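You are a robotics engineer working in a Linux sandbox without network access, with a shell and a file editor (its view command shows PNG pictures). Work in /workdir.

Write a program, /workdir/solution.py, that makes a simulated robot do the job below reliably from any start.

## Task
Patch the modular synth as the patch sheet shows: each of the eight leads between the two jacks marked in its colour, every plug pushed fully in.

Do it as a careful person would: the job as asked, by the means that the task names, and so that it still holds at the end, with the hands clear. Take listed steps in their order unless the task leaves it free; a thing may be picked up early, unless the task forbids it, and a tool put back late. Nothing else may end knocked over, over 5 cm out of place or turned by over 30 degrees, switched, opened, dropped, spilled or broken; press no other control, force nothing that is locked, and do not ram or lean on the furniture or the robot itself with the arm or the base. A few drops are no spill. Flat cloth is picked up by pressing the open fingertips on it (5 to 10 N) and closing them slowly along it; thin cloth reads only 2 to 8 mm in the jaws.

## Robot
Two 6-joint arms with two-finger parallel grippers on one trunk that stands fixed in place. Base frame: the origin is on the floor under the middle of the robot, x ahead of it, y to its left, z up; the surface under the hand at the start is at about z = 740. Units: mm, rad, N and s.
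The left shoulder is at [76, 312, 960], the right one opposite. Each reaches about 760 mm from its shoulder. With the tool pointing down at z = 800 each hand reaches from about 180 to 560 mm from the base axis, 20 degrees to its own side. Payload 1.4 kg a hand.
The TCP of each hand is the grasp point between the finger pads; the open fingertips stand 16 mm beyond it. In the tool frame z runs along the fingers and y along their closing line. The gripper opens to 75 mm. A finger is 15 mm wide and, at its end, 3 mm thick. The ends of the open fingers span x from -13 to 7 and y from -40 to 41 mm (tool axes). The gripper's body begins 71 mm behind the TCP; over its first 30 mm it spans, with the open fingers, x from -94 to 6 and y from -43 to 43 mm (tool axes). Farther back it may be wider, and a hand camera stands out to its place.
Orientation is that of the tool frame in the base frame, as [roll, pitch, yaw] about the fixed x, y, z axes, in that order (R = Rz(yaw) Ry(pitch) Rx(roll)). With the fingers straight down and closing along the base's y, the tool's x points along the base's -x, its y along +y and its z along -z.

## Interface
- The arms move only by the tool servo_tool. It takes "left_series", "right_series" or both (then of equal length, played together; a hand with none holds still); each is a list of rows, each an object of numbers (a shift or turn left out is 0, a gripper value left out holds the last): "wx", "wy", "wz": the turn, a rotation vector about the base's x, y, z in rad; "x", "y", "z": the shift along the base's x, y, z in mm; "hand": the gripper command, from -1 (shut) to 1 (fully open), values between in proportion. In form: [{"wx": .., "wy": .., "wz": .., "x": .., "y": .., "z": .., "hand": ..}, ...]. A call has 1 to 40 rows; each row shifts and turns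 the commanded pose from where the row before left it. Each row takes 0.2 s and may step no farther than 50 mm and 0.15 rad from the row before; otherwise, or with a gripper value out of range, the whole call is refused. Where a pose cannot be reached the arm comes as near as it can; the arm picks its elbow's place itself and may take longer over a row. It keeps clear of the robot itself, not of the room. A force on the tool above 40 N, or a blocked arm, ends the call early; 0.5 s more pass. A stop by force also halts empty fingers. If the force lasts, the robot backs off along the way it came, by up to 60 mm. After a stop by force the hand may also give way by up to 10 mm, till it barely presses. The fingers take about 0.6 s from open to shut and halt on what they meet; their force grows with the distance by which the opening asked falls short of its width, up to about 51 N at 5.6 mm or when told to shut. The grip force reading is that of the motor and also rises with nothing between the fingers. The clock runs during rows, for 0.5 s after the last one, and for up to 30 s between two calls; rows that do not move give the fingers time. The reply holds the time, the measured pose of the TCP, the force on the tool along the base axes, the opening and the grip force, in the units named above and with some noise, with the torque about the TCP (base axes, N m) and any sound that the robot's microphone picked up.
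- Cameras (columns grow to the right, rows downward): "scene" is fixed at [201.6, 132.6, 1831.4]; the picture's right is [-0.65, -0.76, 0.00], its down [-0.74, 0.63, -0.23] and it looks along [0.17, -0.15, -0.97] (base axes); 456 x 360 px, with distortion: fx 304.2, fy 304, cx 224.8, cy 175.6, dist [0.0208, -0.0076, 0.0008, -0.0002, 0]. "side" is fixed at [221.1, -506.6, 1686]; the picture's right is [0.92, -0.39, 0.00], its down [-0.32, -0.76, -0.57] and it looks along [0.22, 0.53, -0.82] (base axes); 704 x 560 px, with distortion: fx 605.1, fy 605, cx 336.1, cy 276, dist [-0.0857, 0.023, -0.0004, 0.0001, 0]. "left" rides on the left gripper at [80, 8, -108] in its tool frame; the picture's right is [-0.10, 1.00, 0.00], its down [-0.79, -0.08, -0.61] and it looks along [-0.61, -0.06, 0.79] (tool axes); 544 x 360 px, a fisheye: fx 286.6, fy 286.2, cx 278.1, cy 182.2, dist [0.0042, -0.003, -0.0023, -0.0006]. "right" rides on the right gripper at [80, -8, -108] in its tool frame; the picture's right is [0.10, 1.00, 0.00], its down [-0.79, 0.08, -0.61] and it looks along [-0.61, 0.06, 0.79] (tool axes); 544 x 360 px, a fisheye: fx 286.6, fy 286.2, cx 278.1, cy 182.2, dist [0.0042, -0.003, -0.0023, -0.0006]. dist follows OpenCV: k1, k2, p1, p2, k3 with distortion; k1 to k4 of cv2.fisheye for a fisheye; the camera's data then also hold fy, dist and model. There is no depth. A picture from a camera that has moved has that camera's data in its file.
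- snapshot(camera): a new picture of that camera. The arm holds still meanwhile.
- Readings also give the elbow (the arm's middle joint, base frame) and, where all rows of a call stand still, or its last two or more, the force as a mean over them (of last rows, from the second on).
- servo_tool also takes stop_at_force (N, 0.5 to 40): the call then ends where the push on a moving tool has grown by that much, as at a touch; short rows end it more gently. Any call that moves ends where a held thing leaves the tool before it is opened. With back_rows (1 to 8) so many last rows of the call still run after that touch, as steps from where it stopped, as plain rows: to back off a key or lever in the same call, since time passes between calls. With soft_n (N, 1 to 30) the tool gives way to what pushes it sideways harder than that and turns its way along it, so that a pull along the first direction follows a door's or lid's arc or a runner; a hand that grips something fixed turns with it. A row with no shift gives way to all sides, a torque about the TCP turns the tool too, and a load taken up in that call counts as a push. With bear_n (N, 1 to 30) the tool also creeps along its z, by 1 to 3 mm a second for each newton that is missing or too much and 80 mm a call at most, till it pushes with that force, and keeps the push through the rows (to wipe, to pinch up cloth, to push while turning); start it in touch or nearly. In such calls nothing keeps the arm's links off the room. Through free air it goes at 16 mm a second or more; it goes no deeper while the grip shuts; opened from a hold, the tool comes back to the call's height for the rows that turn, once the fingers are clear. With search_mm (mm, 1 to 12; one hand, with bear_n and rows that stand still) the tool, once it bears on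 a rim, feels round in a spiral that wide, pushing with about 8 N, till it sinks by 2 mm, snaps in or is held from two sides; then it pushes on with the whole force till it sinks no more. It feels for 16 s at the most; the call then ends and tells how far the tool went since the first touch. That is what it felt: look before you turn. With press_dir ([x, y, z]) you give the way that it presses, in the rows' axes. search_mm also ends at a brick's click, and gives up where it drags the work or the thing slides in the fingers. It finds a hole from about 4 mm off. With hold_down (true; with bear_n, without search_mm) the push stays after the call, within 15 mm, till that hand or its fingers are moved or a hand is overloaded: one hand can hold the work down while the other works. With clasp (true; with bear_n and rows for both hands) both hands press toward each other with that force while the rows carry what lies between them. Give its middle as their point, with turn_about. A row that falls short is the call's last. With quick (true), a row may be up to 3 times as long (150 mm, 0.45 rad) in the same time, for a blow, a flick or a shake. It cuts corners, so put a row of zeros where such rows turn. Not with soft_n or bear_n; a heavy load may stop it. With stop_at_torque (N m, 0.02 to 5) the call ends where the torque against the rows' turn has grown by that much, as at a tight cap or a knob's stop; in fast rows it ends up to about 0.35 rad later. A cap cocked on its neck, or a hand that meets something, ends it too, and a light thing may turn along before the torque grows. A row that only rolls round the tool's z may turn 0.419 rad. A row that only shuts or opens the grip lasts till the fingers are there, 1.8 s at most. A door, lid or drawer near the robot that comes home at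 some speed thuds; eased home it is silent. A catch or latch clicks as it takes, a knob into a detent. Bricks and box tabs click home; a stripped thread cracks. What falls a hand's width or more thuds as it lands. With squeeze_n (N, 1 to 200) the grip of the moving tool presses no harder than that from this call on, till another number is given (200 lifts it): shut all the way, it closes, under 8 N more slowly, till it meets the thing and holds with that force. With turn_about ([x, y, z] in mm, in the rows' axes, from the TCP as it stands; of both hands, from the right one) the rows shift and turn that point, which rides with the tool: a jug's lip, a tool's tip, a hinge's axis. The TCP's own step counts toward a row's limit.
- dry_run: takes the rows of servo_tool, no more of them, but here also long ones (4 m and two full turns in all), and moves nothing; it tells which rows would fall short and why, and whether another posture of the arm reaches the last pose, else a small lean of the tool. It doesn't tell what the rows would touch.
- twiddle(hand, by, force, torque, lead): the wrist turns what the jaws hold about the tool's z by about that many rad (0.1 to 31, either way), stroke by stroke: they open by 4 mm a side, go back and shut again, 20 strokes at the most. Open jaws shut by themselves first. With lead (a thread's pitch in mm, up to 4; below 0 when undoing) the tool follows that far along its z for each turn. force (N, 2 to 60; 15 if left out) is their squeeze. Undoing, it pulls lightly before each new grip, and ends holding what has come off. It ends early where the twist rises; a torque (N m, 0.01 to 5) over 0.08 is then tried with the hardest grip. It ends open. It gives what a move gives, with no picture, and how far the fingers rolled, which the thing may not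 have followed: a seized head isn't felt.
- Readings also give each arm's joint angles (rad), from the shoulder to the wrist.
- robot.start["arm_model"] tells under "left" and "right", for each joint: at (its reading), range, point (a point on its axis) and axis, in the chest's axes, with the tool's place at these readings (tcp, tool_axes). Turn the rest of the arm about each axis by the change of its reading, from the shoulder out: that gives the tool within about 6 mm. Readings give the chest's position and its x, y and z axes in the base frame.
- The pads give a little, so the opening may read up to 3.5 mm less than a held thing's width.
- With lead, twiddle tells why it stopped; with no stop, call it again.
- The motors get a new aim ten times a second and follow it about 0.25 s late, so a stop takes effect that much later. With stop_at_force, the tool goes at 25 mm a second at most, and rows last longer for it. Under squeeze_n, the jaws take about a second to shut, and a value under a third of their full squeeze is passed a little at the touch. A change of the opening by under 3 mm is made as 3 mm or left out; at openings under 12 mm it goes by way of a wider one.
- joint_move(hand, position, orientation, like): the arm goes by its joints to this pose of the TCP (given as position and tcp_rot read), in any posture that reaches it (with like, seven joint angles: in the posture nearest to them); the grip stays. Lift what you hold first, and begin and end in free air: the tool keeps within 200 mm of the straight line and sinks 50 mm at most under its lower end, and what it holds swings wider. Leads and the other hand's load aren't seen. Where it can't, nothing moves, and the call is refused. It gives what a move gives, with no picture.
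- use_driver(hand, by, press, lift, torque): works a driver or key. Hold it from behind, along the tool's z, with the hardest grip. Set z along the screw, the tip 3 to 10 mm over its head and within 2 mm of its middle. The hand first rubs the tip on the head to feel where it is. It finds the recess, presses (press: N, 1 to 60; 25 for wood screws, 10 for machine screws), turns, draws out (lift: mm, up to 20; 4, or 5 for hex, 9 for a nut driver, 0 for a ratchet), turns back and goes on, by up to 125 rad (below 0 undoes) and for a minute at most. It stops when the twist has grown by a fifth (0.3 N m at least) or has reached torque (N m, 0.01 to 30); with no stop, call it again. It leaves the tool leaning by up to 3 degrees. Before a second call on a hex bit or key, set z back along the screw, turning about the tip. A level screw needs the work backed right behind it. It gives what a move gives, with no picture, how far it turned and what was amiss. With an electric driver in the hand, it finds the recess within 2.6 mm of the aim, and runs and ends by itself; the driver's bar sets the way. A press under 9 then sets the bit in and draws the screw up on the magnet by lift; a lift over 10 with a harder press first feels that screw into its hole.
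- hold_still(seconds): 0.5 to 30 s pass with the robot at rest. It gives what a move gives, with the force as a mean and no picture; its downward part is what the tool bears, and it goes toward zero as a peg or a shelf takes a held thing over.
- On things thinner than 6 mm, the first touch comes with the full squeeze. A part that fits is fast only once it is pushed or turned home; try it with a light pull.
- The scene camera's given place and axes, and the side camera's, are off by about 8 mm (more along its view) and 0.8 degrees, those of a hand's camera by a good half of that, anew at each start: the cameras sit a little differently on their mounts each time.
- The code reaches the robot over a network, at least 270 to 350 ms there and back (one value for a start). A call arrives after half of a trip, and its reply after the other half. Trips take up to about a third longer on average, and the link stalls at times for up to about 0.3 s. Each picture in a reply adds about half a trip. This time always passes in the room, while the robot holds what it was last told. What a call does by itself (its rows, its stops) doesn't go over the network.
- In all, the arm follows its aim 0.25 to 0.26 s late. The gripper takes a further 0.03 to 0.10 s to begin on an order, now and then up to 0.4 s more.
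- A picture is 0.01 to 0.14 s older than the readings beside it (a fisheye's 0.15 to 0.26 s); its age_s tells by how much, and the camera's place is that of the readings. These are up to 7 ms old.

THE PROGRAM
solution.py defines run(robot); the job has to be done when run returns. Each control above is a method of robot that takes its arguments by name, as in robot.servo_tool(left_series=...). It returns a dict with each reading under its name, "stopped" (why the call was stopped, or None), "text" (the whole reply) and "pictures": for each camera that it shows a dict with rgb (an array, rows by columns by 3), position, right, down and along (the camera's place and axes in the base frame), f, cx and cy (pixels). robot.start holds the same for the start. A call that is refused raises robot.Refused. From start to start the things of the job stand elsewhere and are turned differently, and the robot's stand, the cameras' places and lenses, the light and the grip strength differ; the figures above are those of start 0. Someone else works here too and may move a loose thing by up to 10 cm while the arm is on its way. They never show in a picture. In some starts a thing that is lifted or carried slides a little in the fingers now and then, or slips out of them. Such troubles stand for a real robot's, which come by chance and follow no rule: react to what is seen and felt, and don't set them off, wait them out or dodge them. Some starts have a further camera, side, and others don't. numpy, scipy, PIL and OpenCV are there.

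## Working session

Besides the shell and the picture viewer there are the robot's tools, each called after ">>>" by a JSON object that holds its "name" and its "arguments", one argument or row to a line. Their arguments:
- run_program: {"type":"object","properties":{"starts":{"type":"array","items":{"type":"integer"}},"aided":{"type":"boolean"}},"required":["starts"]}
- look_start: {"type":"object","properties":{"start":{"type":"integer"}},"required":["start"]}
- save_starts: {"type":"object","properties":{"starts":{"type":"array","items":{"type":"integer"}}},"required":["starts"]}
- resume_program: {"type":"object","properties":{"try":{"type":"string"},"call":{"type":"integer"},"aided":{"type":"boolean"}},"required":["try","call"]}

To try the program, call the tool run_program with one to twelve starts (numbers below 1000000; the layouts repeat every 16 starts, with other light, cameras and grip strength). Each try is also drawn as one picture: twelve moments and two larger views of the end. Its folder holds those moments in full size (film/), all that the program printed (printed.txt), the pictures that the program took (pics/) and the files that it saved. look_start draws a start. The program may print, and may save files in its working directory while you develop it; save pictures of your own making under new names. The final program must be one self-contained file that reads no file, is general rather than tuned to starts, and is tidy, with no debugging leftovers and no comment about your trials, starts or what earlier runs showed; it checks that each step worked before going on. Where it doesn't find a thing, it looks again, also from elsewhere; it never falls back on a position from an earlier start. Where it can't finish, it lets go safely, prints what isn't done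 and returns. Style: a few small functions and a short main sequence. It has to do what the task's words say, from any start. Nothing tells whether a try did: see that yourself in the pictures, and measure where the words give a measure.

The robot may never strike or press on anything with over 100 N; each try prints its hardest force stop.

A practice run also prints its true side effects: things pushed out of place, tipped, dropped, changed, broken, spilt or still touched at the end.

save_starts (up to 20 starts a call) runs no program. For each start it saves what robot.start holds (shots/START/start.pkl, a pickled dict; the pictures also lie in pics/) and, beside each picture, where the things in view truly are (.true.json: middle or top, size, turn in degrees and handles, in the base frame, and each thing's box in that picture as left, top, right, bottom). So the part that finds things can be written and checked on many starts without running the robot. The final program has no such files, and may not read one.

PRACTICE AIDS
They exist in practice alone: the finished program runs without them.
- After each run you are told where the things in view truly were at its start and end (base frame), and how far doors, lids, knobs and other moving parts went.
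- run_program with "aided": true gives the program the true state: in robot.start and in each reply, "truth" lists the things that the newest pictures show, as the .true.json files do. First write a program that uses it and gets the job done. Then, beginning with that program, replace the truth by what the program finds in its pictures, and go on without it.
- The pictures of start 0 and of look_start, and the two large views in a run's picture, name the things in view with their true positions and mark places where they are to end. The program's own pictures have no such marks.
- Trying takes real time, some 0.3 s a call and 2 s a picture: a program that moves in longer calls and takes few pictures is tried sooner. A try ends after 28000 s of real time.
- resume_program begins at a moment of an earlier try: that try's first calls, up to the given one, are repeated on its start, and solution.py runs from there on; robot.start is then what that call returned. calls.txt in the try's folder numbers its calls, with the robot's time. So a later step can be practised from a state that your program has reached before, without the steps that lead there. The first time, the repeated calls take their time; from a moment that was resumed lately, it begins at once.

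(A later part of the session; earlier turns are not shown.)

```bash
cd /workdir; cat src/e_arm.py src/f_survey.py
```

```text
# ---------------------------------------------------------------- moving an arm

STIFFNESS = np.array([280, 280, 350, 11.5, 11.5, 11.5]) * 1000.0
SLIT = 6.0  # an opening that hides little from the camera and cannot pinch a cord


class Setback(Exception):
    """A step didn't work and has to be tried anew."""


def tried(step, *args):
    """Runs a step and tells whether it went through."""
    try:
        step(*args)
    except Setback as setback:
        say('SETBACK', step.__name__, [a for a in args if isinstance(a, str)], setback)
        return False
    return True


def as_rows(steps):
    return [dict(zip(('x', 'y', 'z', 'wx', 'wy', 'wz'), map(float, step))) for step in steps]


def finger_points(opening):
    """Points on the fingers: ten at each height, five of them on each finger, from the ends up to the heels."""
    z = np.array([16, 10, 4, -3, -11, -20, -29, -37, -43, -47, -50.0])
    back = np.interp(-z, [-16, 0, 20, 29, 37, 44, 50], [-4.5, -20, -40, -50, -61, -76, -95])
    thick = np.interp(-z, [-16, 0, 20, 40, 50], [3, 6, 12, 21, 25])
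    return np.array([(x, s * (opening / 2 + y), zi) for zi, b, t in zip(z, back, thick) for s in (1, -1)
                     for x, y in ((7, 0), (7, t), (b / 2, 0.85 * t), (b, 0), (b, 0.7 * t))])


def hand_points(opening):
    """Points on the fingers, the gripper's body, its motor and the camera."""
    body = grid(np.linspace(8, -95, 7), np.linspace(-45, 45, 5), [-66, -88])
    motor, camera = grid([-16, -55, -95], [-28, 28], [-110, -141]), grid([62, 98], [-26, 26], [-92, -128])
    return np.r_[finger_points(opening), np.c_[body, motor, camera].T]


def carried(p, R, X):
    """Where points given in tool axes are, for each tool pose."""
    return p[..., None, :] + X @ np.swapaxes(R, -1, -2)


class Arm:
    """An arm and its camera. Its poses are the readings, corrected by what the camera last saw of the panel."""

    def __init__(self, robot, hand):
        self.robot, self.hand, self.reading = robot, hand, robot.start
        self.offset, self.usual_offset, self.sights = np.zeros(6), np.zeros(6), []
        self.mount, self.white = nominal_mount(hand), np.zeros(2)
        self.parked = inverse(hand, np.array([260, 460 * SIDE[hand], 977]), DOWN)[0]
        self.command, self.force, self.snapped = None, np.zeros(3), False
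        self.tip = self.axis = self.doubt = self.width = None

    def read(self, name):
        return np.array(self.reading[f'{self.hand}_{name}'])

    def joints(self):
        R = Rotation.from_euler('xyz', self.read('tcp_rot')).as_matrix()
        return inverse(self.hand, self.read('position'), R)[0] + self.offset

    def pose(self):
        return forward(self.hand, self.joints())[:2]

    def radial(self, point):
        return np.arctan2(point[..., 1] - 300 * SIDE[self.hand], point[..., 0] - 60)

    def slant(self):
        return np.arctan2(self.axis[0], self.axis[2])

    def tip_place(self):
        p, R = self.pose()
        return p + R @ self.tip

    def holds_plug(self):
        return 7 < self.read('opening') < 10

    def outline(self, q):
        """Balls that fill the hand and the forearm: middles and radii."""
        p, R, links = forward(self.hand, q)
        hand = carried(p, R, hand_points(10)[::6])
        forearm = np.linspace(links[..., 1, :], links[..., 2, :], 4, axis=-2)
        return np.concatenate([hand, forearm, links[..., 3:, :]], -2), np.repeat([12, 50], [hand.shape[-2], 5])

    def steps(self, path):
        p, R, _ = forward(self.hand, path)
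        return np.c_[np.diff(p, axis=0), rotvec(R[1:] @ R[:-1].transpose(0, 2, 1))]

    def send(self, rows):
        try:
            self.reading = self.robot.servo_tool(**{self.hand + '_series': rows})
        except self.robot.Refused:
            raise Setback('a move was refused')
        self.snapped |= 'snap' in str(self.reading.get('heard'))
        if self.reading['stopped']:
            self.command = None
            raise Setback('a move was stopped')

    def follow(self, goals, step=35.0, opening=None, still=0):
        """Moves through these joint angles."""
        self.offset = self.offset + (self.usual_offset - self.offset) * min(1, norm(goals[-1] - self.joints()) ** 2)
        path = [self.joints()]
        for goal in goals:
            steps = self.steps(np.linspace(path[-1], goal, 21) - self.offset)
            count = np.ceil(20 * max(norm(steps[:, :3]).max() / step, norm(steps[:, 3:]).max() / 0.13, 0.01))
            path += list(np.linspace(path[-1], goal, int(count) + 1)[1:])
        self.command, self.force = None, np.zeros(3)
        rows = as_rows(self.steps(np.array(path + [path[-1]] * still) - self.offset))
        if opening is not None:
            rows[0]['hand'] = opening / 37.5 - 1
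        for i in range(0, len(rows), 40):
            self.send(rows[i:i + 40])

    def solve(self, p, R):
        q, margin = inverse(self.hand, p, R)
        if margin < 0:
            raise Setback('a pose is out of reach')
        return q

    def move(self, p, R, **options):
        self.follow([self.solve(p, R)], **options)

    def shift(self, by, **options):
        """Moves by this much, or by as large a part of it as is within reach."""
        p, R = self.pose()
        q, margin = inverse(self.hand, p + np.outer([1, 0.75, 0.5, 0.25, 0], by), R)
        self.follow([q[np.argmax(margin > 0)]], **options)

    def grip(self, opening):
        self.width = 0 if opening == 0 else None
        self.send([{'hand': opening / 37.5 - 1}])
        if opening == 0:
            self.width = self.read('opening')

    def nudge(self, shift, push=(0, 0, 0), spin=0.0):
        """Shifts the command, and leads the soft joints so that the held tip pushes that much more."""
        J = jacobian(self.hand, self.joints(), self.tip_place())
        if self.command is None:
            self.command = self.joints() - self.offset
        goal = self.command + np.linalg.solve(J, np.r_[shift, 0, 0, spin]) + J[:3].T @ push / STIFFNESS
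        steps = self.steps(np.linspace(self.command, goal, 3))
        self.command, self.force = goal, self.force + push
        self.send(as_rows(steps) + [{'x': 0}])

    def relax(self):
        """Takes back what the nudges have led the joints by."""
        for rows in (5, 2, 1):
            if self.command is not None:
                last, self.command = self.command, self.joints() - self.offset
                self.send(as_rows(self.steps(np.linspace(last, self.command, rows + 1))))
        self.command, self.force = None, np.zeros(3)

    def eye(self, picture, opening):
        """A view in tool axes."""
        view = View(picture, *self.mount)
        view.clear, view.white = gripper_mask(view, opening), self.white
        return view

    def picture(self):
        """A new view, placed by the arm's pose."""
        view = self.eye(self.robot.snapshot(camera=self.hand)['pictures'][self.hand], float(self.read('opening')))
        p, R = self.pose()
        view.t, view.R, view.joints = p + R @ view.t, R @ view.R, self.joints() - self.offset
        return view

    def tool_of(self, view):
        R = view.R @ self.mount[1].T
        return view.t - R @ self.mount[0], R

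    def trust(self, view):
        p, R = self.tool_of(view)
        self.offset = inverse(self.hand, p, R)[0] - view.joints
        if view.met > 120 and self.command is None and all(norm(view.joints - s[0]) > 0.15 for s in self.sights):
            self.sights.append((view.joints, p, R))


# ---------------------------------------------------------------- the bench and the room it leaves

TRUNK_FRONT = 110.0


def box_distance(X, low, high):
    beyond = np.maximum(np.subtract(low, X), X - high)
    return norm(np.maximum(beyond, 0)) + np.minimum(beyond.max(-1), 0)


class Bench:
    """What is known of the synth, the sheet and the leads."""

    def __init__(self, robot):
        self.arms = {hand: Arm(robot, hand) for hand in SIDE}
        self.synth = self.sheet = self.span = self.edge = None
        self.patch, self.seen = {}, {}
        self.plugged, self.seated = set(), set()

    def place(self, X):
        return self.synth[0] + np.asarray(X) @ self.synth[1].T

    def local(self, X):
        return (X - self.synth[0]) @ self.synth[1]

    def jack(self, jack):
        return self.place(jack_place(jack))

    def open_jacks(self, colour):
        return [jack for jack in self.patch[colour] if jack not in self.plugged]

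    def filled_jacks(self, colour):
        return [jack for jack in self.patch[colour] if jack in self.plugged]

    def inset(self, X):
        """How far points lie behind the table's front edge."""
        return X[..., 0] - np.interp(X[..., 1], *self.edge)

    def before_synth(self, y, distance):
        """The point on the table that lies so far before the synth's front wall, at that y of the synth's."""
        return self.place([-65 - distance, y, TABLE - PANEL])

    def room(self, X):
        """Distance to the synth with its knobs and plugs, and to the sheet."""
        Y = self.local(X)
        room = np.minimum(box_distance(Y, [-66, -176, -99], [66, 176, 1]),
                          box_distance(Y, [26, -160, 0], [43, 160, 17]))
        near = room < 90
        for jack in self.plugged:
            foot = jack_place(jack)
            room[near] = np.minimum(room[near], box_distance(Y[near], foot, foot + 28 * UP) - 5)
        if self.sheet:
            Y = (X - self.sheet[0]) @ self.sheet[1]
            room = np.minimum(room, box_distance(Y, [-195, -220, -200], [125, 220, 10]))
        return room

    def clearance(self, arm, p, R, opening, touch=0.0):
        """For tool poses: joint angles, room to the joints' limits, and the hand's distance from everything.

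        The fingers may touch the table, and their ends may come nearer to the synth than the rest by touch."""
        q, margin = inverse(arm.hand, p, R)
        points = hand_points(opening)
        X, links = carried(p, R, points), forward(arm.hand, q)[2][..., 1:, :]
        gaps = [self.room(X) + touch * (points[:, 2] > -12), X[..., points[:, 2] < -60, 2] - TABLE,
                X[..., 0] - TRUNK_FRONT, np.minimum(self.room(links), links[..., 2] - TABLE) - 45]
        return q, margin, np.concatenate(gaps, -1).min(-1)

    def look(self, arm, shift=7.0):
        """A view from the arm; where it shows enough of the panel, that corrects the arm's pose."""
        view = arm.picture()
        if shift and register(view, self.synth, shift, 0.02):
            arm.trust(view)
        return view


def raised(arm, q, height):
    """Joint angles that bring the hand's lowest point up to a height, drawing back where the reach ends."""
    p, R, _ = forward(arm.hand, q)
    rise = max(0, height - carried(p, R, hand_points(20))[:, 2].min())
    back, part = grid(np.arange(0, 150, 10), [1, 0.75, 0.5, 0.25, 0])
    qs, margin = inverse(arm.hand, p + np.outer(part * rise, UP) - np.outer(back, heading(arm.radial(p))), R)
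    return qs[np.argmin(back + 2 * rise * (1 - part) + 1e4 * (margin < 0.03))] if margin.max() >= 0.03 else q


def park(arm):
    if norm(arm.joints() - arm.parked) > 0.25:
        arm.follow([raised(arm, arm.joints(), 930), arm.parked])


def travel(bench, arm, goal, **options):
    """Goes up, across and down to the goal, the other arm out of the way."""
    park(bench.arms[OTHER[arm.hand]])
    arm.follow([raised(arm, arm.joints(), 910), raised(arm, goal, 910), goal], **options)


def around(point, x, y, z=0):
    return point + np.stack(grid([-x, 0, x], [-y, 0, y], np.unique([-z, z])), 1)


def viewpoint(bench, arm, targets, offset, beside=None):
    """Joint angles that put the camera at about that offset from the targets, with them and the panel in sight."""
    eye, middle = arm.eye(arm.robot.start['pictures'][arm.hand], SLIT), targets.mean(0)
    free = np.minimum(cv2.distanceTransform(eye.clear.astype(np.uint8), cv2.DIST_L2, 3) / 30, 1)
    marks = bench.place(np.stack(grid([-55, -28, 20], np.arange(-150, 151, 30), [0]), 1))

    def poses(x):
        R = leaning(arm.radial(middle) + x[..., 3], 0.45 + x[..., 4])
        return middle + offset + norm(offset) * x[..., :3] - R @ arm.mount[0], R

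    def score(x):
        p, R = poses(x)
        q, margin, gap = bench.clearance(arm, p, R, 10)
        if beside is not None:
            balls, radii = arm.outline(q)
            gap = np.minimum(gap, (norm(balls[:, :, None] - beside[0]) - radii[:, None] - beside[1]).min((1, 2)))
        seen, panel = (sample(free, eye.project((X - p[:, None]) @ R)) for X in (targets, marks))
        return (6 * seen.mean(1) + 2 * np.minimum((panel > 0.2).mean(1), 0.7) - 8 * norm(x[:, :3]) ** 2
                - 0.2 * x[:, 3] ** 2 - 30 * np.maximum(0.12 - margin, 0)
                - 0.2 * np.maximum(40 - gap, 0) - 0.05 * np.maximum(830 - p[:, 2], 0))

    return arm.solve(*poses(maximise(score, [0.15, 0.15, 0.15, 0.5, 0.4], 8, 200)[0]))

# ---------------------------------------------------------------- getting to know the bench

def calibrate_camera(bench, arm):
    """Fits the camera's mount from pictures of the open fingers over the table."""
    pictures = [arm.robot.start['pictures'][arm.hand]]
    for y in (330, 250, 170):
        travel(bench, arm, arm.solve(np.array([380, SIDE[arm.hand] * y, 930]), leaning(0, 0.14)), opening=75)
        pictures.append(arm.robot.snapshot(camera=arm.hand)['pictures'][arm.hand])
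        mount = fit_mount(arm.hand, pictures)
        if mount:
            arm.mount = mount
            return


def sight_synth(bench, arm):
    """A view with the whole panel in it, and the panel's frame as that view has it."""
    s = SIDE[arm.hand]
    for x, y, lean in ((470, 100, 0.38), (450, 0, 0.45), (450, 200, 0.38), (420, 100, 0.2)):
        travel(bench, arm, arm.solve(np.array([x, s * y, 930]), leaning(-0.35 * s, lean)), opening=SLIT)
        view = arm.picture()
        frame = locate_panel(view, np.arange(410, 700, 7.0), PANEL)
        if frame and view.met > 170:
            return view, frame
    raise Setback('the synth was not found')


def panel_white(view, frame):
    X, tone = panel_regions()
    uv = view.project(frame[0] + X[(tone > 0) & (np.abs(X[:, 1] + MODULE / 2) > MODULE / 2)] @ frame[1].T)
    return np.median(chroma(sample(view.rgb, uv[sample(view.clear, uv) > 0.99])), 0)


def levelled(frame):
    return np.r_[frame[0][:2], PANEL], about(2, rotvec(frame[1])[2])


def calibrate_arms(bench):
    """Corrects the synth's place and the joints' readings, so that they agree best with all views of the panel."""
    def misses(x):
        D, parts = about(2, x[2]), [x[3:] / 0.035]
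        for arm, offset in zip(bench.arms.values(), x[3:].reshape(2, 6)):
            q, seen_p, seen_R = map(np.array, zip(*arm.sights))
            p, R, _ = forward(arm.hand, q + offset)
            parts += [(seen_p @ D.T + [*x[:2], 0] - p) / 1.5, rotvec(D @ seen_R @ R.transpose(0, 2, 1)) / 0.008]
        return np.concatenate(parts, axis=None)

    x = least_squares(misses, np.zeros(15), loss='soft_l1', x_scale='jac').x
    D, shift = about(2, x[2]), np.r_[x[:2], 0]
    say('calibrate', D @ bench.synth[0] + shift - bench.synth[0], np.degrees(x[2]), np.degrees(x[3:]).round(1), [len(a.sights) for a in bench.arms.values()])
    bench.synth = D @ bench.synth[0] + shift, D @ bench.synth[1]
    for arm, offset in zip(bench.arms.values(), x[3:].reshape(2, 6)):
        arm.sights = [(q, D @ p + shift, D @ R) for q, p, R in arm.sights]
        arm.offset = arm.usual_offset = offset


def find_synth(bench):
    for arm in bench.arms.values():
        calibrate_camera(bench, arm)
        outer = arm.picture()
        inner, frame = sight_synth(bench, arm)
        arm.white, bench.synth = panel_white(inner, frame), bench.synth or levelled(frame)
        for view in (outer, inner):
            if register(view, frame, 8, 0.02):
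                view.t, view.R = bench.place((view.t - frame[0]) @ frame[1]), bench.synth[1] @ frame[1].T @ view.R
                arm.trust(view)
        if not arm.sights:
            raise Setback('the synth was not seen clearly')
    calibrate_arms(bench)


def check_synth(bench):
    """Notices if the synth has been moved."""
    arm = bench.arms['left' if bench.synth[0][1] > 0 else 'right']
    travel(bench, arm, viewpoint(bench, arm, around(bench.synth[0], 60, 160), np.array([-170, 0, 200])), opening=SLIT)
    view = arm.picture()
    frame = locate_panel(view, np.arange(410, 700, 7.0), PANEL)
    say('check synth', view.met, frame and frame[0] - bench.synth[0])
    if frame and (norm(frame[0] - bench.synth[0]) > 9 or norm(rotvec(frame[1] @ bench.synth[1].T)) > 0.04):
        bench.synth = levelled(frame)


def read_patch(bench):
    """Reads the sheet from one place after another until two readings agree."""
    readings = []
    for aside, distance in ((60, 300), (0, 270), (120, 330), (-40, 300), (60, 380), (150, 270)) * 2:
        for arm in list(bench.arms.values())[::-1 if bench.synth[0][1] < 0 else 1]:
            middle = bench.sheet[0] if bench.sheet else bench.synth[0] + [250, 0, 115]
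            offset = np.array([-distance, aside * SIDE[arm.hand], 85])
            travel(bench, arm, viewpoint(bench, arm, around(middle - 15 * UP, 0, 190, 45), offset), opening=SLIT)
            view = arm.picture()
            frame = locate_panel(view, np.arange(660, 960, 10.0), 907, SHEET_SLOPE, SHEET_SCALE)
            patch = frame and read_sheet(view, frame)
            say('sheet', view.met, bool(patch))
            if patch:
                bench.sheet = frame
                if patch in readings:
                    bench.patch = patch
                    return
                readings.append(patch)
                break
    raise Setback('the patch sheet could not be read')


# ---------------------------------------------------------------- finding a lead

def free_space(bench, colour):
    """A test for the places where a loose part of that lead can be."""
    def allowed(X):
        tied = [norm(X - bench.jack(jack)) < 270 for jack in bench.filled_jacks(colour)]
        return np.all([X[:, 0] > 270, X[:, 0] < 800, np.abs(X[:, 1]) < 650, bench.room(X) > 0, *tied], axis=0)
    return allowed


def look_at(bench, point, span, offset):
    arm = bench.arms['left' if point[1] + offset[1] > 0 else 'right']
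    travel(bench, arm, viewpoint(bench, arm, around(point, span, span), offset), opening=SLIT, still=1)
    return bench.look(arm)


def front_edge(bench, view, y):
    """The x of the table's front edge near this y: where its colour ends, or else the view of it."""
    xs = np.arange(430, 220, -5.0)
    X = np.stack(grid(xs, y + np.arange(-90, 91, 10), [TABLE]), 1).reshape(len(xs), -1, 3)
    uv = view.project(X)
    seen = (sample(view.clear, uv) > 0.99) & (bench.room(X) > 15)
    tones = np.log(sample(view.rgb, uv) + 20)
    rows = np.flatnonzero(seen.sum(1) > 4)
    tones = median_filter(np.reshape([np.median(tones[row, seen[row]], 0) for row in rows], (-1, 3)), (7, 1))
    ends = rows[:-2][norm(tones[2:] - tones[:-2]) > 0.25]
    return xs[np.r_[ends, rows[-1:], 0][0]] - 5


def survey_leads(bench):
    """Notes roughly where each loose lead lies, and how far the table reaches."""
    best, edge = {}, []
    for s in (1, -1):
        for x, aside in ((400, 110), (400, 300), (540, 290), (660, 290)):
            y = bench.synth[0][1] + s * aside
            view = look_at(bench, np.array([x, y, TABLE]), 100, np.array([-130, 0, 290]))
            if x == 400:
                edge.append((y, front_edge(bench, view, y)))
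            for colour in [colour for colour in COLOURS if not bench.filled_jacks(colour)]:
                plugs = find_plugs([(view, colour_map(bench, view, colour))], free_space(bench, colour))
                if sum(plug.score - 0.45 for plug in plugs) > best.get(colour, 0):
                    best[colour] = sum(plug.score - 0.45 for plug in plugs)
                    bench.seen[colour] = np.mean([plug.middle for plug in plugs], axis=0)
    if bench.edge is None:
        ys = [place[1] for place in (*bench.seen.values(), bench.place([0, 170, 0]), bench.place([0, -170, 0]))]
        bench.span, bench.edge = (min(ys), max(ys)), np.array(sorted(edge)).T
    say('survey', {c: (bench.seen[c][:2].round().tolist(), round(float(v), 2)) for c, v in best.items()}, bench.edge[1])


def lying_plugs(bench, colour, place):
    view = look_at(bench, place, 70, np.array([-90, 0, 245]))
    return find_plugs([(view, colour_map(bench, view, colour))], free_space(bench, colour))


def measured_plugs(bench, colour, place):
    """The plugs near a place, however they are tilted, from the best pair of views that both show the panel."""
    sights, found = [], []
    for offset in ((-120, 110, 190), (-120, -110, 190), (-10, 140, 200), (-10, -140, 200)):
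        view = look_at(bench, place + 15 * UP, 60, np.array(offset) + RNG.normal(0, 12, 3))
        if view.met:
            sight = view, colour_map(bench, view, colour)
            found += [find_plugs([sight, other], free_space(bench, colour)) for other in sights if norm(other[0].t - view.t) > 90]
            sights.append(sight)
        found = sorted(filter(None, found), key=lambda plugs: -plugs[0].score)
        say('met', view.met, [round(float(plugs[0].score), 2) for plugs in found])
        if found and found[0][0].score > 0.68:
            break
    return found[0] if found else []


def searches(bench, colour, flat):
    """The ways and places in which to look for a lead's loose plugs, one after the other."""
    if bench.filled_jacks(colour):
        yield measured_plugs, bench.seen[colour]
        for aside, distance in ((0, 10), (110, 40), (-110, 40), (0, -75), (0, -170)):
            yield measured_plugs, bench.before_synth(jack_place(bench.filled_jacks(colour)[0])[1] + aside, distance)
        return
    if colour in bench.seen:
        for method in (lying_plugs, measured_plugs)[::1 if flat else -1]:
            yield method, bench.seen[colour]
    survey_leads(bench)
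    if colour in bench.seen:
        yield lying_plugs, bench.seen[colour]


def find_lead(bench, colour, flat):
    """The loose plugs of a lead: the first that are seen clearly, or else the likeliest."""
    best = []
    for method, place in searches(bench, colour, flat):
        plugs = method(bench, colour, place)[:len(bench.open_jacks(colour))]
        say('found', colour, [(q.middle.round(), round(np.degrees(np.arctan2(q.axis[1], q.axis[0]))), round(np.degrees(np.arcsin(-q.axis[2]))), round(q.score, 2).item()) for q in plugs], truth(colour))
        if plugs and (not best or plugs[0].score > best[0].score):
            best = plugs
        if best and best[0].score > 0.58:
            break
    if not best:
        raise Setback('the lead was not found')
    bench.seen[colour] = best[0].middle
    return [plug for plug in best if plug.score > best[0].score - 0.2]
```

```bash
cd /workdir; cat src/g_take.py
```

```text
# ---------------------------------------------------------------- taking a plug

GRIP_POINT = np.array([-2, 0, 11.7])
TIP_REACH = 26.5
NARROW, WIDE = 16.0, 44.0
Grasp = namedtuple('Grasp', 'cost p R way opening')


def is_lying(plug):
    return plug.axis[2] > -0.25


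def best_hold(bench, arm, plug, holds, most_slant=180):
    """The best pose for the fingers around a plug, or None.

    Each hold has its own cost, the slant of the fingers to the plug, their twist, distance from the tip and opening."""
    index, roll = grid(np.arange(len(holds)), np.radians(np.arange(-180, 180, 5)))
    cost, slant, twist, reach, opening = np.array(holds, float)[index].T
    slant, axis = np.radians(slant)[:, None], about(2, np.radians(twist)) @ plug.axis
    level = unit(np.cross(axis, UP) + [1e-6, 0, 0])
    way = np.cos(roll)[:, None] * np.cross(axis, level) + np.sin(roll)[:, None] * level
    x, z = np.sin(slant) * axis - np.cos(slant) * way, np.cos(slant) * axis + np.sin(slant) * way
    R, way = np.stack([x, np.cross(z, x), z], -1), np.sign(slant) * way
    sunk = max(0, TABLE + 4.5 - plug.middle[2])
    corner = np.clip((slant % np.pi - 1.5) / 0.7, 0, 1) * [6, 0, 0.8]
    p = plug.middle + sunk * UP + (MIDDLE - reach)[:, None] * axis - (R @ (GRIP_POINT + corner)[..., None])[..., 0]
    before = p - 40 * way + 10 * UP
    margin = np.minimum(inverse(arm.hand, p, R)[1], inverse(arm.hand, before, R)[1])
    margin[np.arctan2(x @ plug.axis, z @ plug.axis) > np.radians(most_slant)] = 0
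    gap, dig = np.full(len(p), -np.inf), np.zeros(len(p))
    for width in np.unique(opening):
        i = np.flatnonzero((opening == width) & (margin > 0.05) & (way[:, 2] < 0.2))
        dig[i] = TABLE - carried(p[i], R[i], finger_points(width))[..., 2].min(1)
        i = i[dig[i] < 3]
        gap[i] = np.minimum(bench.clearance(arm, p[i], R[i], width, 5)[2], bench.clearance(arm, before[i], R[i], WIDE)[2])
    cost += np.maximum(dig, 0) + np.maximum(14 - gap, 0) / 4 + 4 * np.maximum(0.25 - margin, 0) + 0.7 * (1 + way[:, 2])
    i = np.argmin(cost + 1e3 * (gap < 4))
    return Grasp(cost[i], p[i] - sunk * UP, R[i], way[i], opening[i]) if gap[i] >= 4 else None


def loose_grasp(bench, arm, plug):
    """The best way to take a plug just for moving it, or None."""
    return best_hold(bench, arm, plug, [
        (abs(slant - 85) / 30 + flip / 90 + abs(twist) / 8 + (MIDDLE - reach) / 3,
         slant - flip, twist, reach, 22 + twist ** 2 / 130)
        for slant in (58, 72, 90, 108, 122, 133) for flip in (0, 180)
        for twist in (0, -22, 22, -40, 40, -54, 54, -66, 66) for reach in (MIDDLE, 20)])


def plugging_grasp(bench, arm, plug, twists=(0, -20, 20, -36, 36)):
    """The best way to take a plug so that it can be plugged in, or None."""
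    if is_lying(plug):
        return best_hold(bench, arm, plug, [
            (abs(slant - 52) / 5 + abs(twist) / 9, slant, twist, TIP_REACH, NARROW + abs(twist) / 2)
            for slant in (46, 49, 52, 55, 57.5, 60) for twist in twists], 61)
    return best_hold(bench, arm, plug, [
        (abs(slant - 45) / 7 + (TIP_REACH - reach) / 3 + abs(twist) / 9 + (opening == NARROW),
         slant, twist, reach, opening + abs(twist) / 4)
        for slant in (41, 45, 49, 53, 56.5) for reach in (TIP_REACH, 23.5)
        for twist in twists for opening in (28, NARROW)[:1 if twist else 2]], 57)


def look_closer(bench, arm, colour, plug, shift):
    view = bench.look(arm, 0)
    found = refine_plug([(view, colour_map(bench, view, colour))], plug.middle, plug.axis, shift, 0.03 * shift)
    say('closer', found.middle - plug.middle, np.degrees(np.arccos(min(1, found.axis @ plug.axis))), found.score)
    if found.score < 0.32:
        raise Setback('the plug is no longer there')
    return laid_flat(found, view)._replace(middle=found.middle) if plug.axis[2] == 0 else found


def descend(arm, goal, R, way, beyond):
    """Goes along the way in short steps, to so far beyond the goal or until the hand is held up."""
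    most, stalls = min(11 - arm.read('force') @ way, 15), 0
    for _ in range(10):
        left = (goal - arm.pose()[0]) @ way
        arm.move(goal + (3.5 - left) * way, R)
        now = (goal - arm.pose()[0]) @ way
        stalls = stalls + 1 if left - now < 1.5 else 0
        say('down', now, (arm.pose()[0] - goal) @ R[:, 1], arm.read('force'), arm.read('moment') @ R[:, 1])
        if now < 1.5 - beyond or stalls > np.clip(now // 2.5, 0, 2) or -arm.read('force') @ way > most:
            return


def approach(bench, arm, colour, plug, plan):
    """Brings the open fingers close to a plug; gives the plug as last seen and the grasp for it."""
    grasp = plan(bench, arm, plug)
    travel(bench, arm, arm.solve(grasp.p - 55 * grasp.way + 10 * UP, grasp.R), opening=SLIT, still=1)
    say('met', bench.look(arm).met)
    arm.move(grasp.p - 38 * grasp.way + 5 * UP, grasp.R, opening=max(WIDE, grasp.opening), step=10, still=2)
    near = look_closer(bench, arm, colour, plug, 5.0)
    again = plan(bench, arm, near)
    if again and norm(rotvec(again.R @ grasp.R.T)) < 0.5:
        plug, grasp = near, again
    elif near.axis @ plug.axis < 0.98:
        raise Setback('the plug lies otherwise than it seemed')
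    arm.move(grasp.p + near.middle - plug.middle - 18 * grasp.way, grasp.R, step=10, opening=max(32, grasp.opening), still=1)
    near = look_closer(bench, arm, colour, near, 1.5)
    return near, grasp._replace(p=grasp.p + near.middle - plug.middle)


def take(bench, arm, colour, plug, plan):
    """Grips a plug and notes how it sits in the fingers."""
    plug, grasp = approach(bench, arm, colour, plug, plan)
    lying = plug.middle[2] < TABLE + 10
    arm.move(grasp.p - (9 if lying else 6) * grasp.way, grasp.R, opening=grasp.opening, step=5, still=1)
    descend(arm, grasp.p, grasp.R, grasp.way, 12 if lying else 3.5)
    if lying and arm.read('moment') @ grasp.R[:, 1] < -0.7:
        steeper = grasp.R @ about(1, -0.08)
        say('steeper')
        descend(arm, grasp.p + (grasp.R - steeper) @ GRIP_POINT, steeper, grasp.way, 12)
    bench.look(arm, 0)
    p, R = arm.pose()
    short = (grasp.p - p) @ grasp.way
    arm.axis = about(1, 0 if lying else 0.07) @ unit((plug.axis @ R) * [1, 0, 1])
    arm.tip = ((plug.middle - lying * (short - 3) * grasp.way - p) @ R) * [1, 0, 1] + MIDDLE * arm.axis
    arm.doubt = 0.07 if lying else 0.11
    arm.grip(0)
    say('opening', arm.read('opening'), 'tip', arm.tip, 'slant', np.degrees(arm.slant()), 'cost', grasp.cost, 'way', grasp.way, 'short', short, grasp.opening, 'twist', np.degrees(np.arcsin(plug.axis @ R[:, 1])))
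    if not arm.holds_plug():
        raise Setback('the plug was missed')
    arm.shift(25 * UP - 15 * grasp.way, step=12)
    if short > 4.5 and not lying and plan is plugging_grasp:
        raise Setback('the grip is too shallow')


def let_go(arm):
    arm.grip(30)
    arm.shift(-30 * arm.pose()[1][:, 2], step=12)
    arm.follow([raised(arm, arm.joints(), 860)], step=20)


# ---------------------------------------------------------------- carrying a lead

HANGING = 1130.0


def carry(arm, goals, step=25.0):
    arm.follow(goals, step=step)
    if arm.read('opening') < arm.width - 1.5:
        raise Setback('the lead did not stay in the fingers')


def hanging_over(arm, point, height):
    """Joint angles from which the loose end of a held lead hangs above a point, or as near as can be."""
    lean, back = grid(np.radians([45, 35, 25, 55, 15]), np.arange(0, 200, 10))
    azimuth = arm.radial(point)
    p = np.r_[point[:2], height] - np.outer(np.sign(arm.axis[0]) * 50 + back, heading(azimuth))
    q, margin = inverse(arm.hand, p, leaning(azimuth, lean))
    return q[np.argmin(back + 30 * np.abs(lean - lean[0]) + 1e4 * (margin < 0.05))]


def swing_over(bench, arm, colour, landing):
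    """Lifts a whole lead clear of the others, and lowers its free end onto a point."""
    start = bench.seen[colour]
    corner = np.array([landing[0], start[1], TABLE])
    carry(arm, [raised(arm, arm.joints(), 900), hanging_over(arm, start, HANGING)])
    bench.seen[colour] = landing
    carry(arm, [hanging_over(arm, corner, HANGING), hanging_over(arm, landing, HANGING), hanging_over(arm, landing, 900)])


def raised_plug(plug, slope):
    """A lying plug with its rear end lifted."""
    return Plug(plug.middle + 19 * np.sin(slope) * UP, np.cos(slope) * plug.axis - np.sin(slope) * UP, 1)


def open_spots(bench, colour, taker):
    """Places and headings for a plug of a loose lead, with room for the cord behind it, each with its cost."""
    others = [place for other, place in bench.seen.items() if other != colour and not bench.filled_jacks(other)]
    for inset, y, side in zip(*grid([65, 100, 135], np.arange(*bench.span, 45), [1, -1])):
        point = np.array([np.interp(y, *bench.edge) + inset, y, TABLE])
        azimuth = side * np.pi / 2 + np.clip(taker.radial(point), -0.35, 0.35)
        lead = point - np.outer([0, 70, 140, 200], heading(azimuth))
        spare = min(bench.inset(lead).min() - 60, bench.room(lead).min() - 30,
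                    lead[-1, 1] + 90 - bench.span[0], bench.span[1] + 90 - lead[-1, 1])
        if spare > 0:
            yield max(40 - spare, 0) / 20 + sum(2 for place in others if norm(place - lead).min() < 70), point, azimuth


def tethered_spots(bench, colour):
    """Places and headings for a plug whose lead is in a jack: along the synth's front, each with its cost."""
    jack = bench.filled_jacks(colour)[0]
    for aside, distance, swing in zip(*grid([-130, -100, -65, 65, 100, 130], [55, 75, 95], [1.3, 1.6, 1.9])):
        point = bench.before_synth(jack_place(jack)[1] + aside, distance)
        if bench.inset(point) > 30:
            cost = norm(point - bench.seen[colour]) / 50 + abs(abs(aside) - 115) / 20 + 3 * abs(swing - 1.45)
            taut = max(norm((point - bench.jack(jack))[:2]) - 160, 0) / 6
            yield cost + taut, point, rotvec(bench.synth[1])[2] + swing * np.sign(aside)


def handy_places(bench, colour):
    """Ways for a lead's loose plug to lie so that an arm can take it and plug it in, each with its cost."""
    for taker, costs in reachable_jacks(bench, colour).items():
        spots = tethered_spots(bench, colour) if bench.filled_jacks(colour) else open_spots(bench, colour, taker)
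        for cost, point, azimuth in spots:
            plugs = [Plug(point + 4.5 * UP, heading(azimuth + error), 1) for error in (0, -0.3, 0.3)]
            grasps = [plugging_grasp(bench, taker, plug, [0]) for plug in plugs]
            if any(grasps):
                yield cost + sum(grasp.cost if grasp else 8 for grasp in grasps) / 2 + min(costs.values()), plugs[0]


def lay_down(bench, arm, colour):
    """Sets the held plug on the table where it is easy to take."""
    hold = [(0, np.degrees(arm.slant()), 0, (arm.tip - GRIP_POINT) @ arm.axis, 30)]
    choices = [(cost + 0.4 * grasp.cost + 4 * slope + RNG.random(), plug, grasp)
               for cost, plug in handy_places(bench, colour) for slope in (0, 0.2, 0.45)
               for grasp in [best_hold(bench, arm, raised_plug(plug, slope), hold)] if grasp]
    if not choices:
        raise Setback('there is no place to lay the plug')
    _, plug, grasp = min(choices, key=lambda choice: choice[0])
    say('lay', plug.middle, np.degrees(np.arctan2(plug.axis[1], plug.axis[0])), np.degrees(np.arcsin(-(grasp.R @ arm.axis)[2])), _)
    if not bench.filled_jacks(colour):
        swing_over(bench, arm, colour, plug.middle - 190 * plug.axis)
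    bench.seen[colour] = plug.middle
    set_down(arm, grasp, 8)


def set_down(arm, grasp, beyond):
    above = arm.solve(grasp.p - 40 * grasp.way + 10 * UP, grasp.R)
    carry(arm, [raised(arm, arm.joints(), 840), raised(arm, above, 820), above], 20)
    arm.move(grasp.p + 14 * UP, grasp.R, step=8, still=1)
    descend(arm, grasp.p, grasp.R, -UP, beyond)
    let_go(arm)


def cord_parts(bench, colour, plug):
    """Short straight parts of a loose lead's cord, away from its plugs; each is given like a plug."""
    view = look_at(bench, plug.middle - 130 * plug.axis, 70, np.array([-110, 0, 260]))
    X = view.at_height(np.argwhere(colour_map(bench, view, colour) > 0.15)[:, ::-1], TABLE + 2)
    X = X[free_space(bench, colour)(X) & (np.abs(norm(X - plug.middle) - 150) < 60)]
    for point in RNG.permutation(X)[:120]:
        near = X[norm(X - point) < 10]
        spread, axes = np.linalg.svd(near - near.mean(0), full_matrices=False)[1:]
        if len(near) > 15 and spread[0] > 2.5 * spread[1]:
            yield Plug(near.mean(0) + 2.5 * UP, axes[0], 1)


def take_cord(bench, colour, plug):
    """Grips a loose lead near the middle of its cord; gives the arm."""
    holds = [(abs(slant - 108) / 30 + abs(twist) / 10, slant - flip, twist, MIDDLE, 28)
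             for slant in (90, 108, 122, 133) for flip in (0, 180) for twist in (0, -20, 20)]
    arm = bench.arms['left' if plug.middle[1] - 150 * plug.axis[1] > 0 else 'right']
    choices = [(grasp.cost - norm(part.middle - plug.middle) / 25, grasp)
               for part in cord_parts(bench, colour, plug) for grasp in [best_hold(bench, arm, part, holds)] if grasp]
    if not choices:
        raise Setback('no part of the lead can be reached')
    grasp = min(choices, key=lambda choice: choice[0])[1]
    say('cord', len(choices), grasp.cost, grasp.p, grasp.R[:, 2], grasp.R[:, 1])
    travel(bench, arm, arm.solve(grasp.p + 45 * UP, grasp.R), opening=grasp.opening, still=1)
    say('met', bench.look(arm).met)
    arm.move(grasp.p + 9 * UP, grasp.R, step=10, still=1)
    descend(arm, grasp.p, grasp.R, -UP, 12)
    arm.grip(0)
    arm.follow([raised(arm, arm.joints(), TABLE + 80)], step=15, still=1)
    view, arm.axis = bench.look(arm, 0), UP
    beside = carried(*arm.pose(), np.stack(grid([0], np.arange(-12, 12), np.arange(5, 30)), 1))
    say('cord opening', arm.read('opening'), (sample(colour_map(bench, view, colour), view.project(beside)) > 0.05).sum())
    if sample(colour_map(bench, view, colour), view.project(beside)).max() < 0.05:
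        raise Setback('the cord was missed')
    return arm


def fetch_by_cord(bench, colour, plug):
    """Lifts a lead whose plugs are out of reach by its cord, and lays it down where they are easy to take."""
    arm = take_cord(bench, colour, plug)
    holds = [(0, slant, 0, MIDDLE, 30) for slant in (108, -72)]
    choices = [(cost + 0.4 * grasp.cost + RNG.random(), plug, grasp) for cost, plug in handy_places(bench, colour)
               for bend in [Plug(plug.middle - 170 * plug.axis, np.cross(plug.axis, UP), 1)]
               for grasp in [best_hold(bench, arm, bend, holds)] if grasp]
    if not choices:
        raise Setback('there is no place to lay the lead')
    _, plug, grasp = min(choices, key=lambda choice: choice[0])
    say('lay', plug.middle, np.degrees(np.arctan2(plug.axis[1], plug.axis[0])), _)
    swing_over(bench, arm, colour, plug.middle)
    set_down(arm, grasp, 0)
```

```bash
cd /workdir; cat src/h_plug_in.py src/y_main.py
```

```text
# ---------------------------------------------------------------- plugging in

LEAN = np.radians(54)
PECKS = (((0.5, 0), (2, 0), (-1, 0)), ((0.5, 0), (0.5, 1.2), (0.5, -1.2), (2.2, 0), (-1.2, 0)))


def plan_insertion(bench, arm, jack, tip, slant):
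    """The cost and the tool axes of the best way to hold a plug over a jack, or None."""
    hole = bench.jack(jack)
    square = np.arctan2(bench.synth[1][1, 0], bench.synth[1][0, 0])
    azimuth, tilt = grid(square + np.radians(np.arange(-65, 66, 5)), np.radians([6, 4, 2, 0, -2, -4]))
    R = leaning(azimuth, slant - tilt)
    _, margin, gap = bench.clearance(arm, hole - 11 * UP - R @ tip, R, 9)
    margin = np.minimum(margin, inverse(arm.hand, hole + 30 * UP - R @ tip, R)[1])
    outward = np.abs(jack_place(jack)[1] + 100 * np.sin(azimuth - square))
    cost = (np.abs(azimuth - square) + 1.5 * np.abs(azimuth - arm.radial(hole)) + 200 * tilt ** 2
            + 12 * np.maximum(slant - tilt - LEAN, 0) + np.maximum(2.5 - gap, 0) / 2
            + 6 * np.maximum(0.25 - margin, 0) + np.maximum(outward - 125, 0) / 20)
    cost[(margin < 0.04) | (gap < -4) | (outward > 190) | (slant - tilt > LEAN + 0.115)] = np.inf
    return (cost.min(), R[cost.argmin()]) if np.isfinite(cost.min()) else None


def tip_at(slant, reach):
    return GRIP_POINT + reach * np.array([np.sin(slant), 0, np.cos(slant)])


def reachable_jacks(bench, colour):
    """For each arm that reaches an open jack of a lead, the cost of each such jack; the back row comes first."""
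    reachable = {}
    for arm in bench.arms.values():
        for jack in bench.open_jacks(colour):
            plan = plan_insertion(bench, arm, jack, tip_at(0.92, TIP_REACH), 0.92)
            if plan:
                reachable.setdefault(arm, {})[jack] = plan[0] - 2 * (jack[0] == FIRST[colour])
    return reachable


def holding_axes(bench, arm, jack):
    plan = plan_insertion(bench, arm, jack, arm.tip, arm.slant())
    if not plan:
        raise Setback('the plug cannot be brought to the jack as it is held')
    R = plan[1]
    say('plan', jack, arm.hand, 'az', np.degrees(np.arctan2(R[1, 2], R[0, 2])), 'lean', np.degrees(np.arccos(-R[2, 2])), 'cost', plan[0])
    return R


def watch_lowering(bench, arm, hole, R, swing, rise):
    """Lowers the held plug toward a jack; gives the views of its own camera and those from the side."""
    other = bench.arms[OTHER[arm.hand]]
    way = [arm.solve(hole + height * UP + aside * R[:, 1] - R @ arm.tip, R) for height, aside in ((42, 6), (29, -6), (16, 0))]
    balls, radii = arm.outline(np.array([arm.joints(), way[0], way[-1]]))
    offset = 220 * (np.sin(rise) * UP - np.cos(rise) * heading(np.arctan2(R[1, 2], R[0, 2]) + swing * SIDE[arm.hand]))
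    goal = viewpoint(bench, other, around(hole + 26 * UP, 12, 12, 20), offset, (balls.reshape(-1, 3), np.tile(radii, 3)))
    other.follow([raised(other, other.joints(), 900), raised(other, goal, 900), goal], opening=SLIT, still=2)
    own, side = [], [bench.look(other)]
    for goal in way:
        carry(arm, [goal] * 2, 15)
        own.append(bench.look(arm))
        side.append(bench.look(other, 3 if side[-1].met else 7))
    park(other)
    return own, side


def measure_grip(bench, arm, jack, R, round_):
    """Finds with both cameras how the plug sits in the fingers; tells whether they showed it clearly."""
    hole = bench.jack(jack)
    carry(arm, [arm.solve(hole + 52 * UP - 45 * unit(R[:, 2] * [1, 1, 0]) - R @ arm.tip, R)], 20)
    own, side = watch_lowering(bench, arm, hole, R, *((1.3, 0.42), (1.05, 0.6), (1.5, 0.65))[round_])
    tip, contrast = held_tip(own, arm.mount, arm.tip, arm.axis)
    say('held', (tip - arm.tip) @ arm.axis, tip[1], contrast, [v.met for v in own], [v.met for v in side], norm(side[-1].t - hole))
    if contrast < 0.12 or not own[-1].met or not side[-1].met:
        return False
    rec('grip', tip0=arm.tip, axis0=arm.axis, tip=tip, hole=hole, colour=arm.colour, hand=arm.hand)
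    tip1 = tip
    tip, axis, clarity = held_plug(side, [arm.tool_of(view) for view in own], tip, arm.axis, unit(tip - arm.mount[0]), arm.doubt)
    say('side', (tip - tip1) @ unit(tip - arm.mount[0]), np.degrees(np.arctan2(axis[0], axis[2]) - arm.slant()), clarity, 'tilt', np.degrees(np.arccos(-(R @ axis)[2])), truth(arm.colour))
    if clarity > 0.18:
        arm.tip, arm.axis = tip, axis
    return clarity > 0.18


def hover(bench, arm, aim, R):
    """Brings the held tip to just above a point."""
    for height in (5, 2.5, 2, 2):
        arm.move(aim + height * UP - R @ arm.tip, R, step=6, still=1)
        if not bench.look(arm, 4).met and not bench.look(arm).met:
            raise Setback('the panel is not to be seen')
        miss = arm.tip_place() - aim
        say('hover', miss)
        if height < 5 and norm(miss[:2]) < 0.9 and 0.5 < miss[2] < 3.5:
            return


def press(bench, arm, hole, most, deepest=np.inf):
    """Pushes the held plug down, harder each time, till it snaps in or that force or depth is reached."""
    most = min(most, 4300 / abs(jacobian(arm.hand, arm.joints(), hole)[2, 3]))
    depths, felt = [hole[2] - arm.tip_place()[2]] * 2, np.zeros(3)
    while not arm.snapped and depths[-1] < deepest and max(felt[2], -0.65 * arm.force[2]) < (most if depths[-1] > 2.6 else 9):
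        spin = 0.08 * (-1) ** len(depths) * (depths[-1] > 2.6) * SPIN
        if not tried(arm.nudge, -max(depths[-1] - depths[-2], 0) * UP, 0.3 * felt * [1, 1, 0] - 4.5 * UP, spin):
            break
        seen = not arm.snapped and bench.look(arm, 4).met
        depths.append(hole[2] - arm.tip_place()[2] if seen else depths[-1])
        felt = arm.read('force') * (1 if depths[-1] > 2.6 else UP)
        say('push', seen, arm.tip_place() - hole, 'cmd', arm.force, 'felt', arm.read('force'), [t for t in truth(arm.colour) if norm(t[0] - hole) < 30])
    arm.relax()
    return depths[-1]


def find_hole(bench, arm, hole, R, pecks):
    """Sets the tip on the jack and pushes; where it doesn't sink in, tries a little to one side. Gives the depth."""
    for ahead, aside in pecks:
        aim = hole + ahead * unit(R[:, 2] * [1, 1, 0]) + aside * R[:, 1]
        hover(bench, arm, aim, R)
        arm.nudge((aim - arm.tip_place()) * [0.7, 0.7, 1])
        depth = press(bench, arm, hole, 14, 6.5)
        if depth > 5.2 or arm.snapped:
            return depth
        arm.shift((depth + 5) * UP, step=4)
        if depth > 3:
            break
    return 0


def set_in_jack(bench, arm, jack):
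    """Puts the pin of the held plug so far into a jack that the plug stands there by itself; gives the depth."""
    arm.snapped, pecks = False, list(PECKS)
    carry(arm, [raised(arm, arm.joints(), 850)], 20)
    for round_ in range(3):
        if pecks and measure_grip(bench, arm, jack, holding_axes(bench, arm, jack), round_):
            depth = find_hole(bench, arm, bench.jack(jack), holding_axes(bench, arm, jack), pecks.pop(0))
            if depth or arm.snapped:
                return depth
        arm.shift(25 * UP, step=10)
    raise Setback('the hole was not found')


def upright_hold(bench, arm, jack):
    """The most upright hold on a plug in a jack, where the wrist is strongest: cost, tool axes and slant."""
    for slant in np.radians([20, 26, 32, 38, 44, 50]):
        plan = plan_insertion(bench, arm, jack, tip_at(slant, TIP_REACH + 1.5) + [3, 0, -2], slant)
        if plan:
            return plan[0] + 10 * slant, plan[1], slant
    return np.inf, None, None


def regrip(bench, arm, goal, R):
    p, now = arm.pose()
    way = turn(np.outer([0.25, 0.5, 0.75, 1], rotvec(R @ now.T))) @ now
    arm.follow([arm.solve(*pose) for pose in zip(np.linspace(p, goal + 3 * UP, 5)[1:], way)], step=8, still=1)
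    for _ in range(4):
        bench.look(arm)
        say('regrip', arm.pose()[0] - goal)
        if norm(arm.pose()[0] - goal) < 2:
            break
        arm.move(goal, R, step=4, still=1)
    arm.grip(0)


def comes_out(bench, arm):
    """Lifts the held plug a little, and tells whether it followed."""
    height = arm.tip_place()[2]
    arm.shift(20 * UP, step=4)
    return bench.look(arm).met and arm.tip_place()[2] > height + 12


def press_home(bench, arm, jack, depth):
    """With the open fingers beside a plug that is partly in: takes it anew and presses till it snaps."""
    hole = bench.jack(jack)
    _, R, slant = upright_hold(bench, arm, jack)
    if R is None:
        raise Setback('the plug cannot be pressed from here')
    say('upright', np.degrees(slant))
    arm.axis, arm.tip = about(1, slant) @ UP, tip_at(slant, TIP_REACH + 1.5) + [3, 0, -2]
    for most in (26, 30, 32):
        arm.grip(20)
        regrip(bench, arm, hole - min(depth, 9) * UP - R @ arm.tip, R)
        if arm.read('opening') < 6.5:
            break
        depth = press(bench, arm, hole, most)
        if arm.snapped:
            return
    if arm.read('opening') < 6.5 or (arm.holds_plug() and comes_out(bench, arm)):
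        bench.plugged.discard(jack)
    raise Setback('the plug did not snap in')


def seat(bench, arm, jack, depth):
    """Presses a plug home that stands in its jack, and draws the hand back."""
    if not arm.snapped:
        arm.grip(20)
        press_home(bench, arm, jack, depth)
    bench.seated.add(jack)
    arm.grip(NARROW)
    arm.shift(-45 * arm.pose()[1][:, 2], step=12)


def return_to(bench, jack):
    """Brings open fingers back to a plug that stands in its jack; gives the arm."""
    arm = min(bench.arms.values(), key=lambda arm: upright_hold(bench, arm, jack)[0])
    _, R, slant = upright_hold(bench, arm, jack)
    if R is None:
        raise Setback('the jack is out of reach')
    arm.snapped, goal = False, bench.jack(jack) - R @ tip_at(slant, TIP_REACH)
    travel(bench, arm, arm.solve(goal - 60 * R[:, 2], R), opening=20, still=1)
    bench.look(arm)
    arm.move(goal - 25 * R[:, 2], R, step=8, still=1)
    bench.look(arm)
    return arm


# ---------------------------------------------------------------- the job

def best_grasp(bench, plugs, arms, plan):
    """The best choice of arm and plug, given a cost for each arm; None if there is none."""
    choices = [(grasp.cost + cost - 8 * plug.score + RNG.random(), arm, plug) for arm, cost in arms.items()
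               for plug in plugs for grasp in [plan(bench, arm, plug)] if grasp]
    return min(choices, key=lambda choice: choice[0])[1:] if choices else None


def move_lead(bench, colour, plugs, setbacks):
    """Lays a plug that no arm can take for plugging where one can."""
    choice = best_grasp(bench, plugs, dict.fromkeys(bench.arms.values(), 0), loose_grasp)
    if len(bench.open_jacks(colour)) == 2 and (not choice or setbacks % 3 == 2 or colour in CORD):
        return fetch_by_cord(bench, colour, plugs[0])
    if not choice:
        raise Setback('no plug can be reached')
    say('relocate', colour, choice[0].hand)
    take(bench, choice[0], colour, choice[1], loose_grasp)
    lay_down(bench, choice[0], colour)


def plug_one_end(bench, colour, setbacks):
    plugs = find_lead(bench, colour, setbacks % 2 == 0)
    jacks = reachable_jacks(bench, colour)
    choice = best_grasp(bench, plugs, {arm: min(costs.values()) for arm, costs in jacks.items()}, plugging_grasp)
    if not choice or (bench.filled_jacks(colour) and colour in RELAY and not RELAY.remove(colour)):
        return move_lead(bench, colour, plugs, setbacks)
    arm, plug = choice
    arm.colour = colour
    jack = min(jacks[arm], key=jacks[arm].get)
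    say('take', colour, arm.hand, jack, (bench.local(plug.middle) - jack_place((bench.filled_jacks(colour) or [jack])[0]) * [0, 1, 0] + [65, 0, 0])[:2].round())
    take(bench, arm, colour, plug, plugging_grasp)
    if len(bench.open_jacks(colour)) == 2:
        swing_over(bench, arm, colour, bench.before_synth(jack_place(jack)[1], 75))
    depth = set_in_jack(bench, arm, jack)
    bench.plugged.add(jack)
    seat(bench, arm, jack, depth)
    say('DONE', colour, jack, arm.snapped)


def put_away(bench, arm, colour):
    """Lays down a held plug; whatever else may hang in the fingers is brought low over the table."""
    if arm.holds_plug():
        arm.shift(30 * UP, step=6)
    if not (arm.holds_plug() and tried(lay_down, bench, arm, colour)) and arm.pose()[0][2] > 840:
        spot = bench.before_synth(np.clip(bench.local(arm.pose()[0])[1], -170, 170), 85)
        arm.follow([raised(arm, arm.joints(), 880), hanging_over(arm, spot, 900), hanging_over(arm, spot, 800)])


def free_hand(bench, arm, colour):
    """Empties a hand after a setback, and draws it back."""
    at_jack = any(norm(arm.pose()[0] - bench.jack(jack)) < 40 for jack in bench.plugged - bench.seated)
    if arm.width is not None and not at_jack:
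        tried(put_away, bench, arm, colour)
    if arm.width is not None or arm.pose()[0][2] < 850:
        tried(let_go, arm)


def next_step(bench, colour, setbacks):
    calibrate_arms(bench)
    for jack in bench.patch[colour]:
        if jack in bench.plugged - bench.seated:
            return seat(bench, return_to(bench, jack), jack, 7)
    plug_one_end(bench, colour, setbacks)


def patch_lead(bench, colour):
    setbacks = 0
    for _ in range(STEPS):
        if bench.seated.issuperset(bench.patch[colour]) or Proxy.n > CALLS:
            return
        if not tried(next_step, bench, colour, setbacks):
            setbacks += 1
            for arm in bench.arms.values():
                free_hand(bench, arm, colour)
            if setbacks % 2 == 0:
                tried(check_synth, bench)


def run(robot):
    bench = Bench(robot)
    if all(any(tried(step, bench) for _ in range(2)) for step in (find_synth, read_patch, survey_leads)):
        for colour in ROUNDS * [c for c in sorted(COLOURS, key=lambda colour: bench.patch[colour][1][1]) if c in ONLY]:
            patch_lead(bench, colour)
    for arm in bench.arms.values():
        tried(park, arm)
    missing = [colour for colour in COLOURS if not bench.seated.issuperset(bench.patch.get(colour, [None]))]
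    print('Not patched: ' + ', '.join(missing) if missing else 'All leads are patched.')
```

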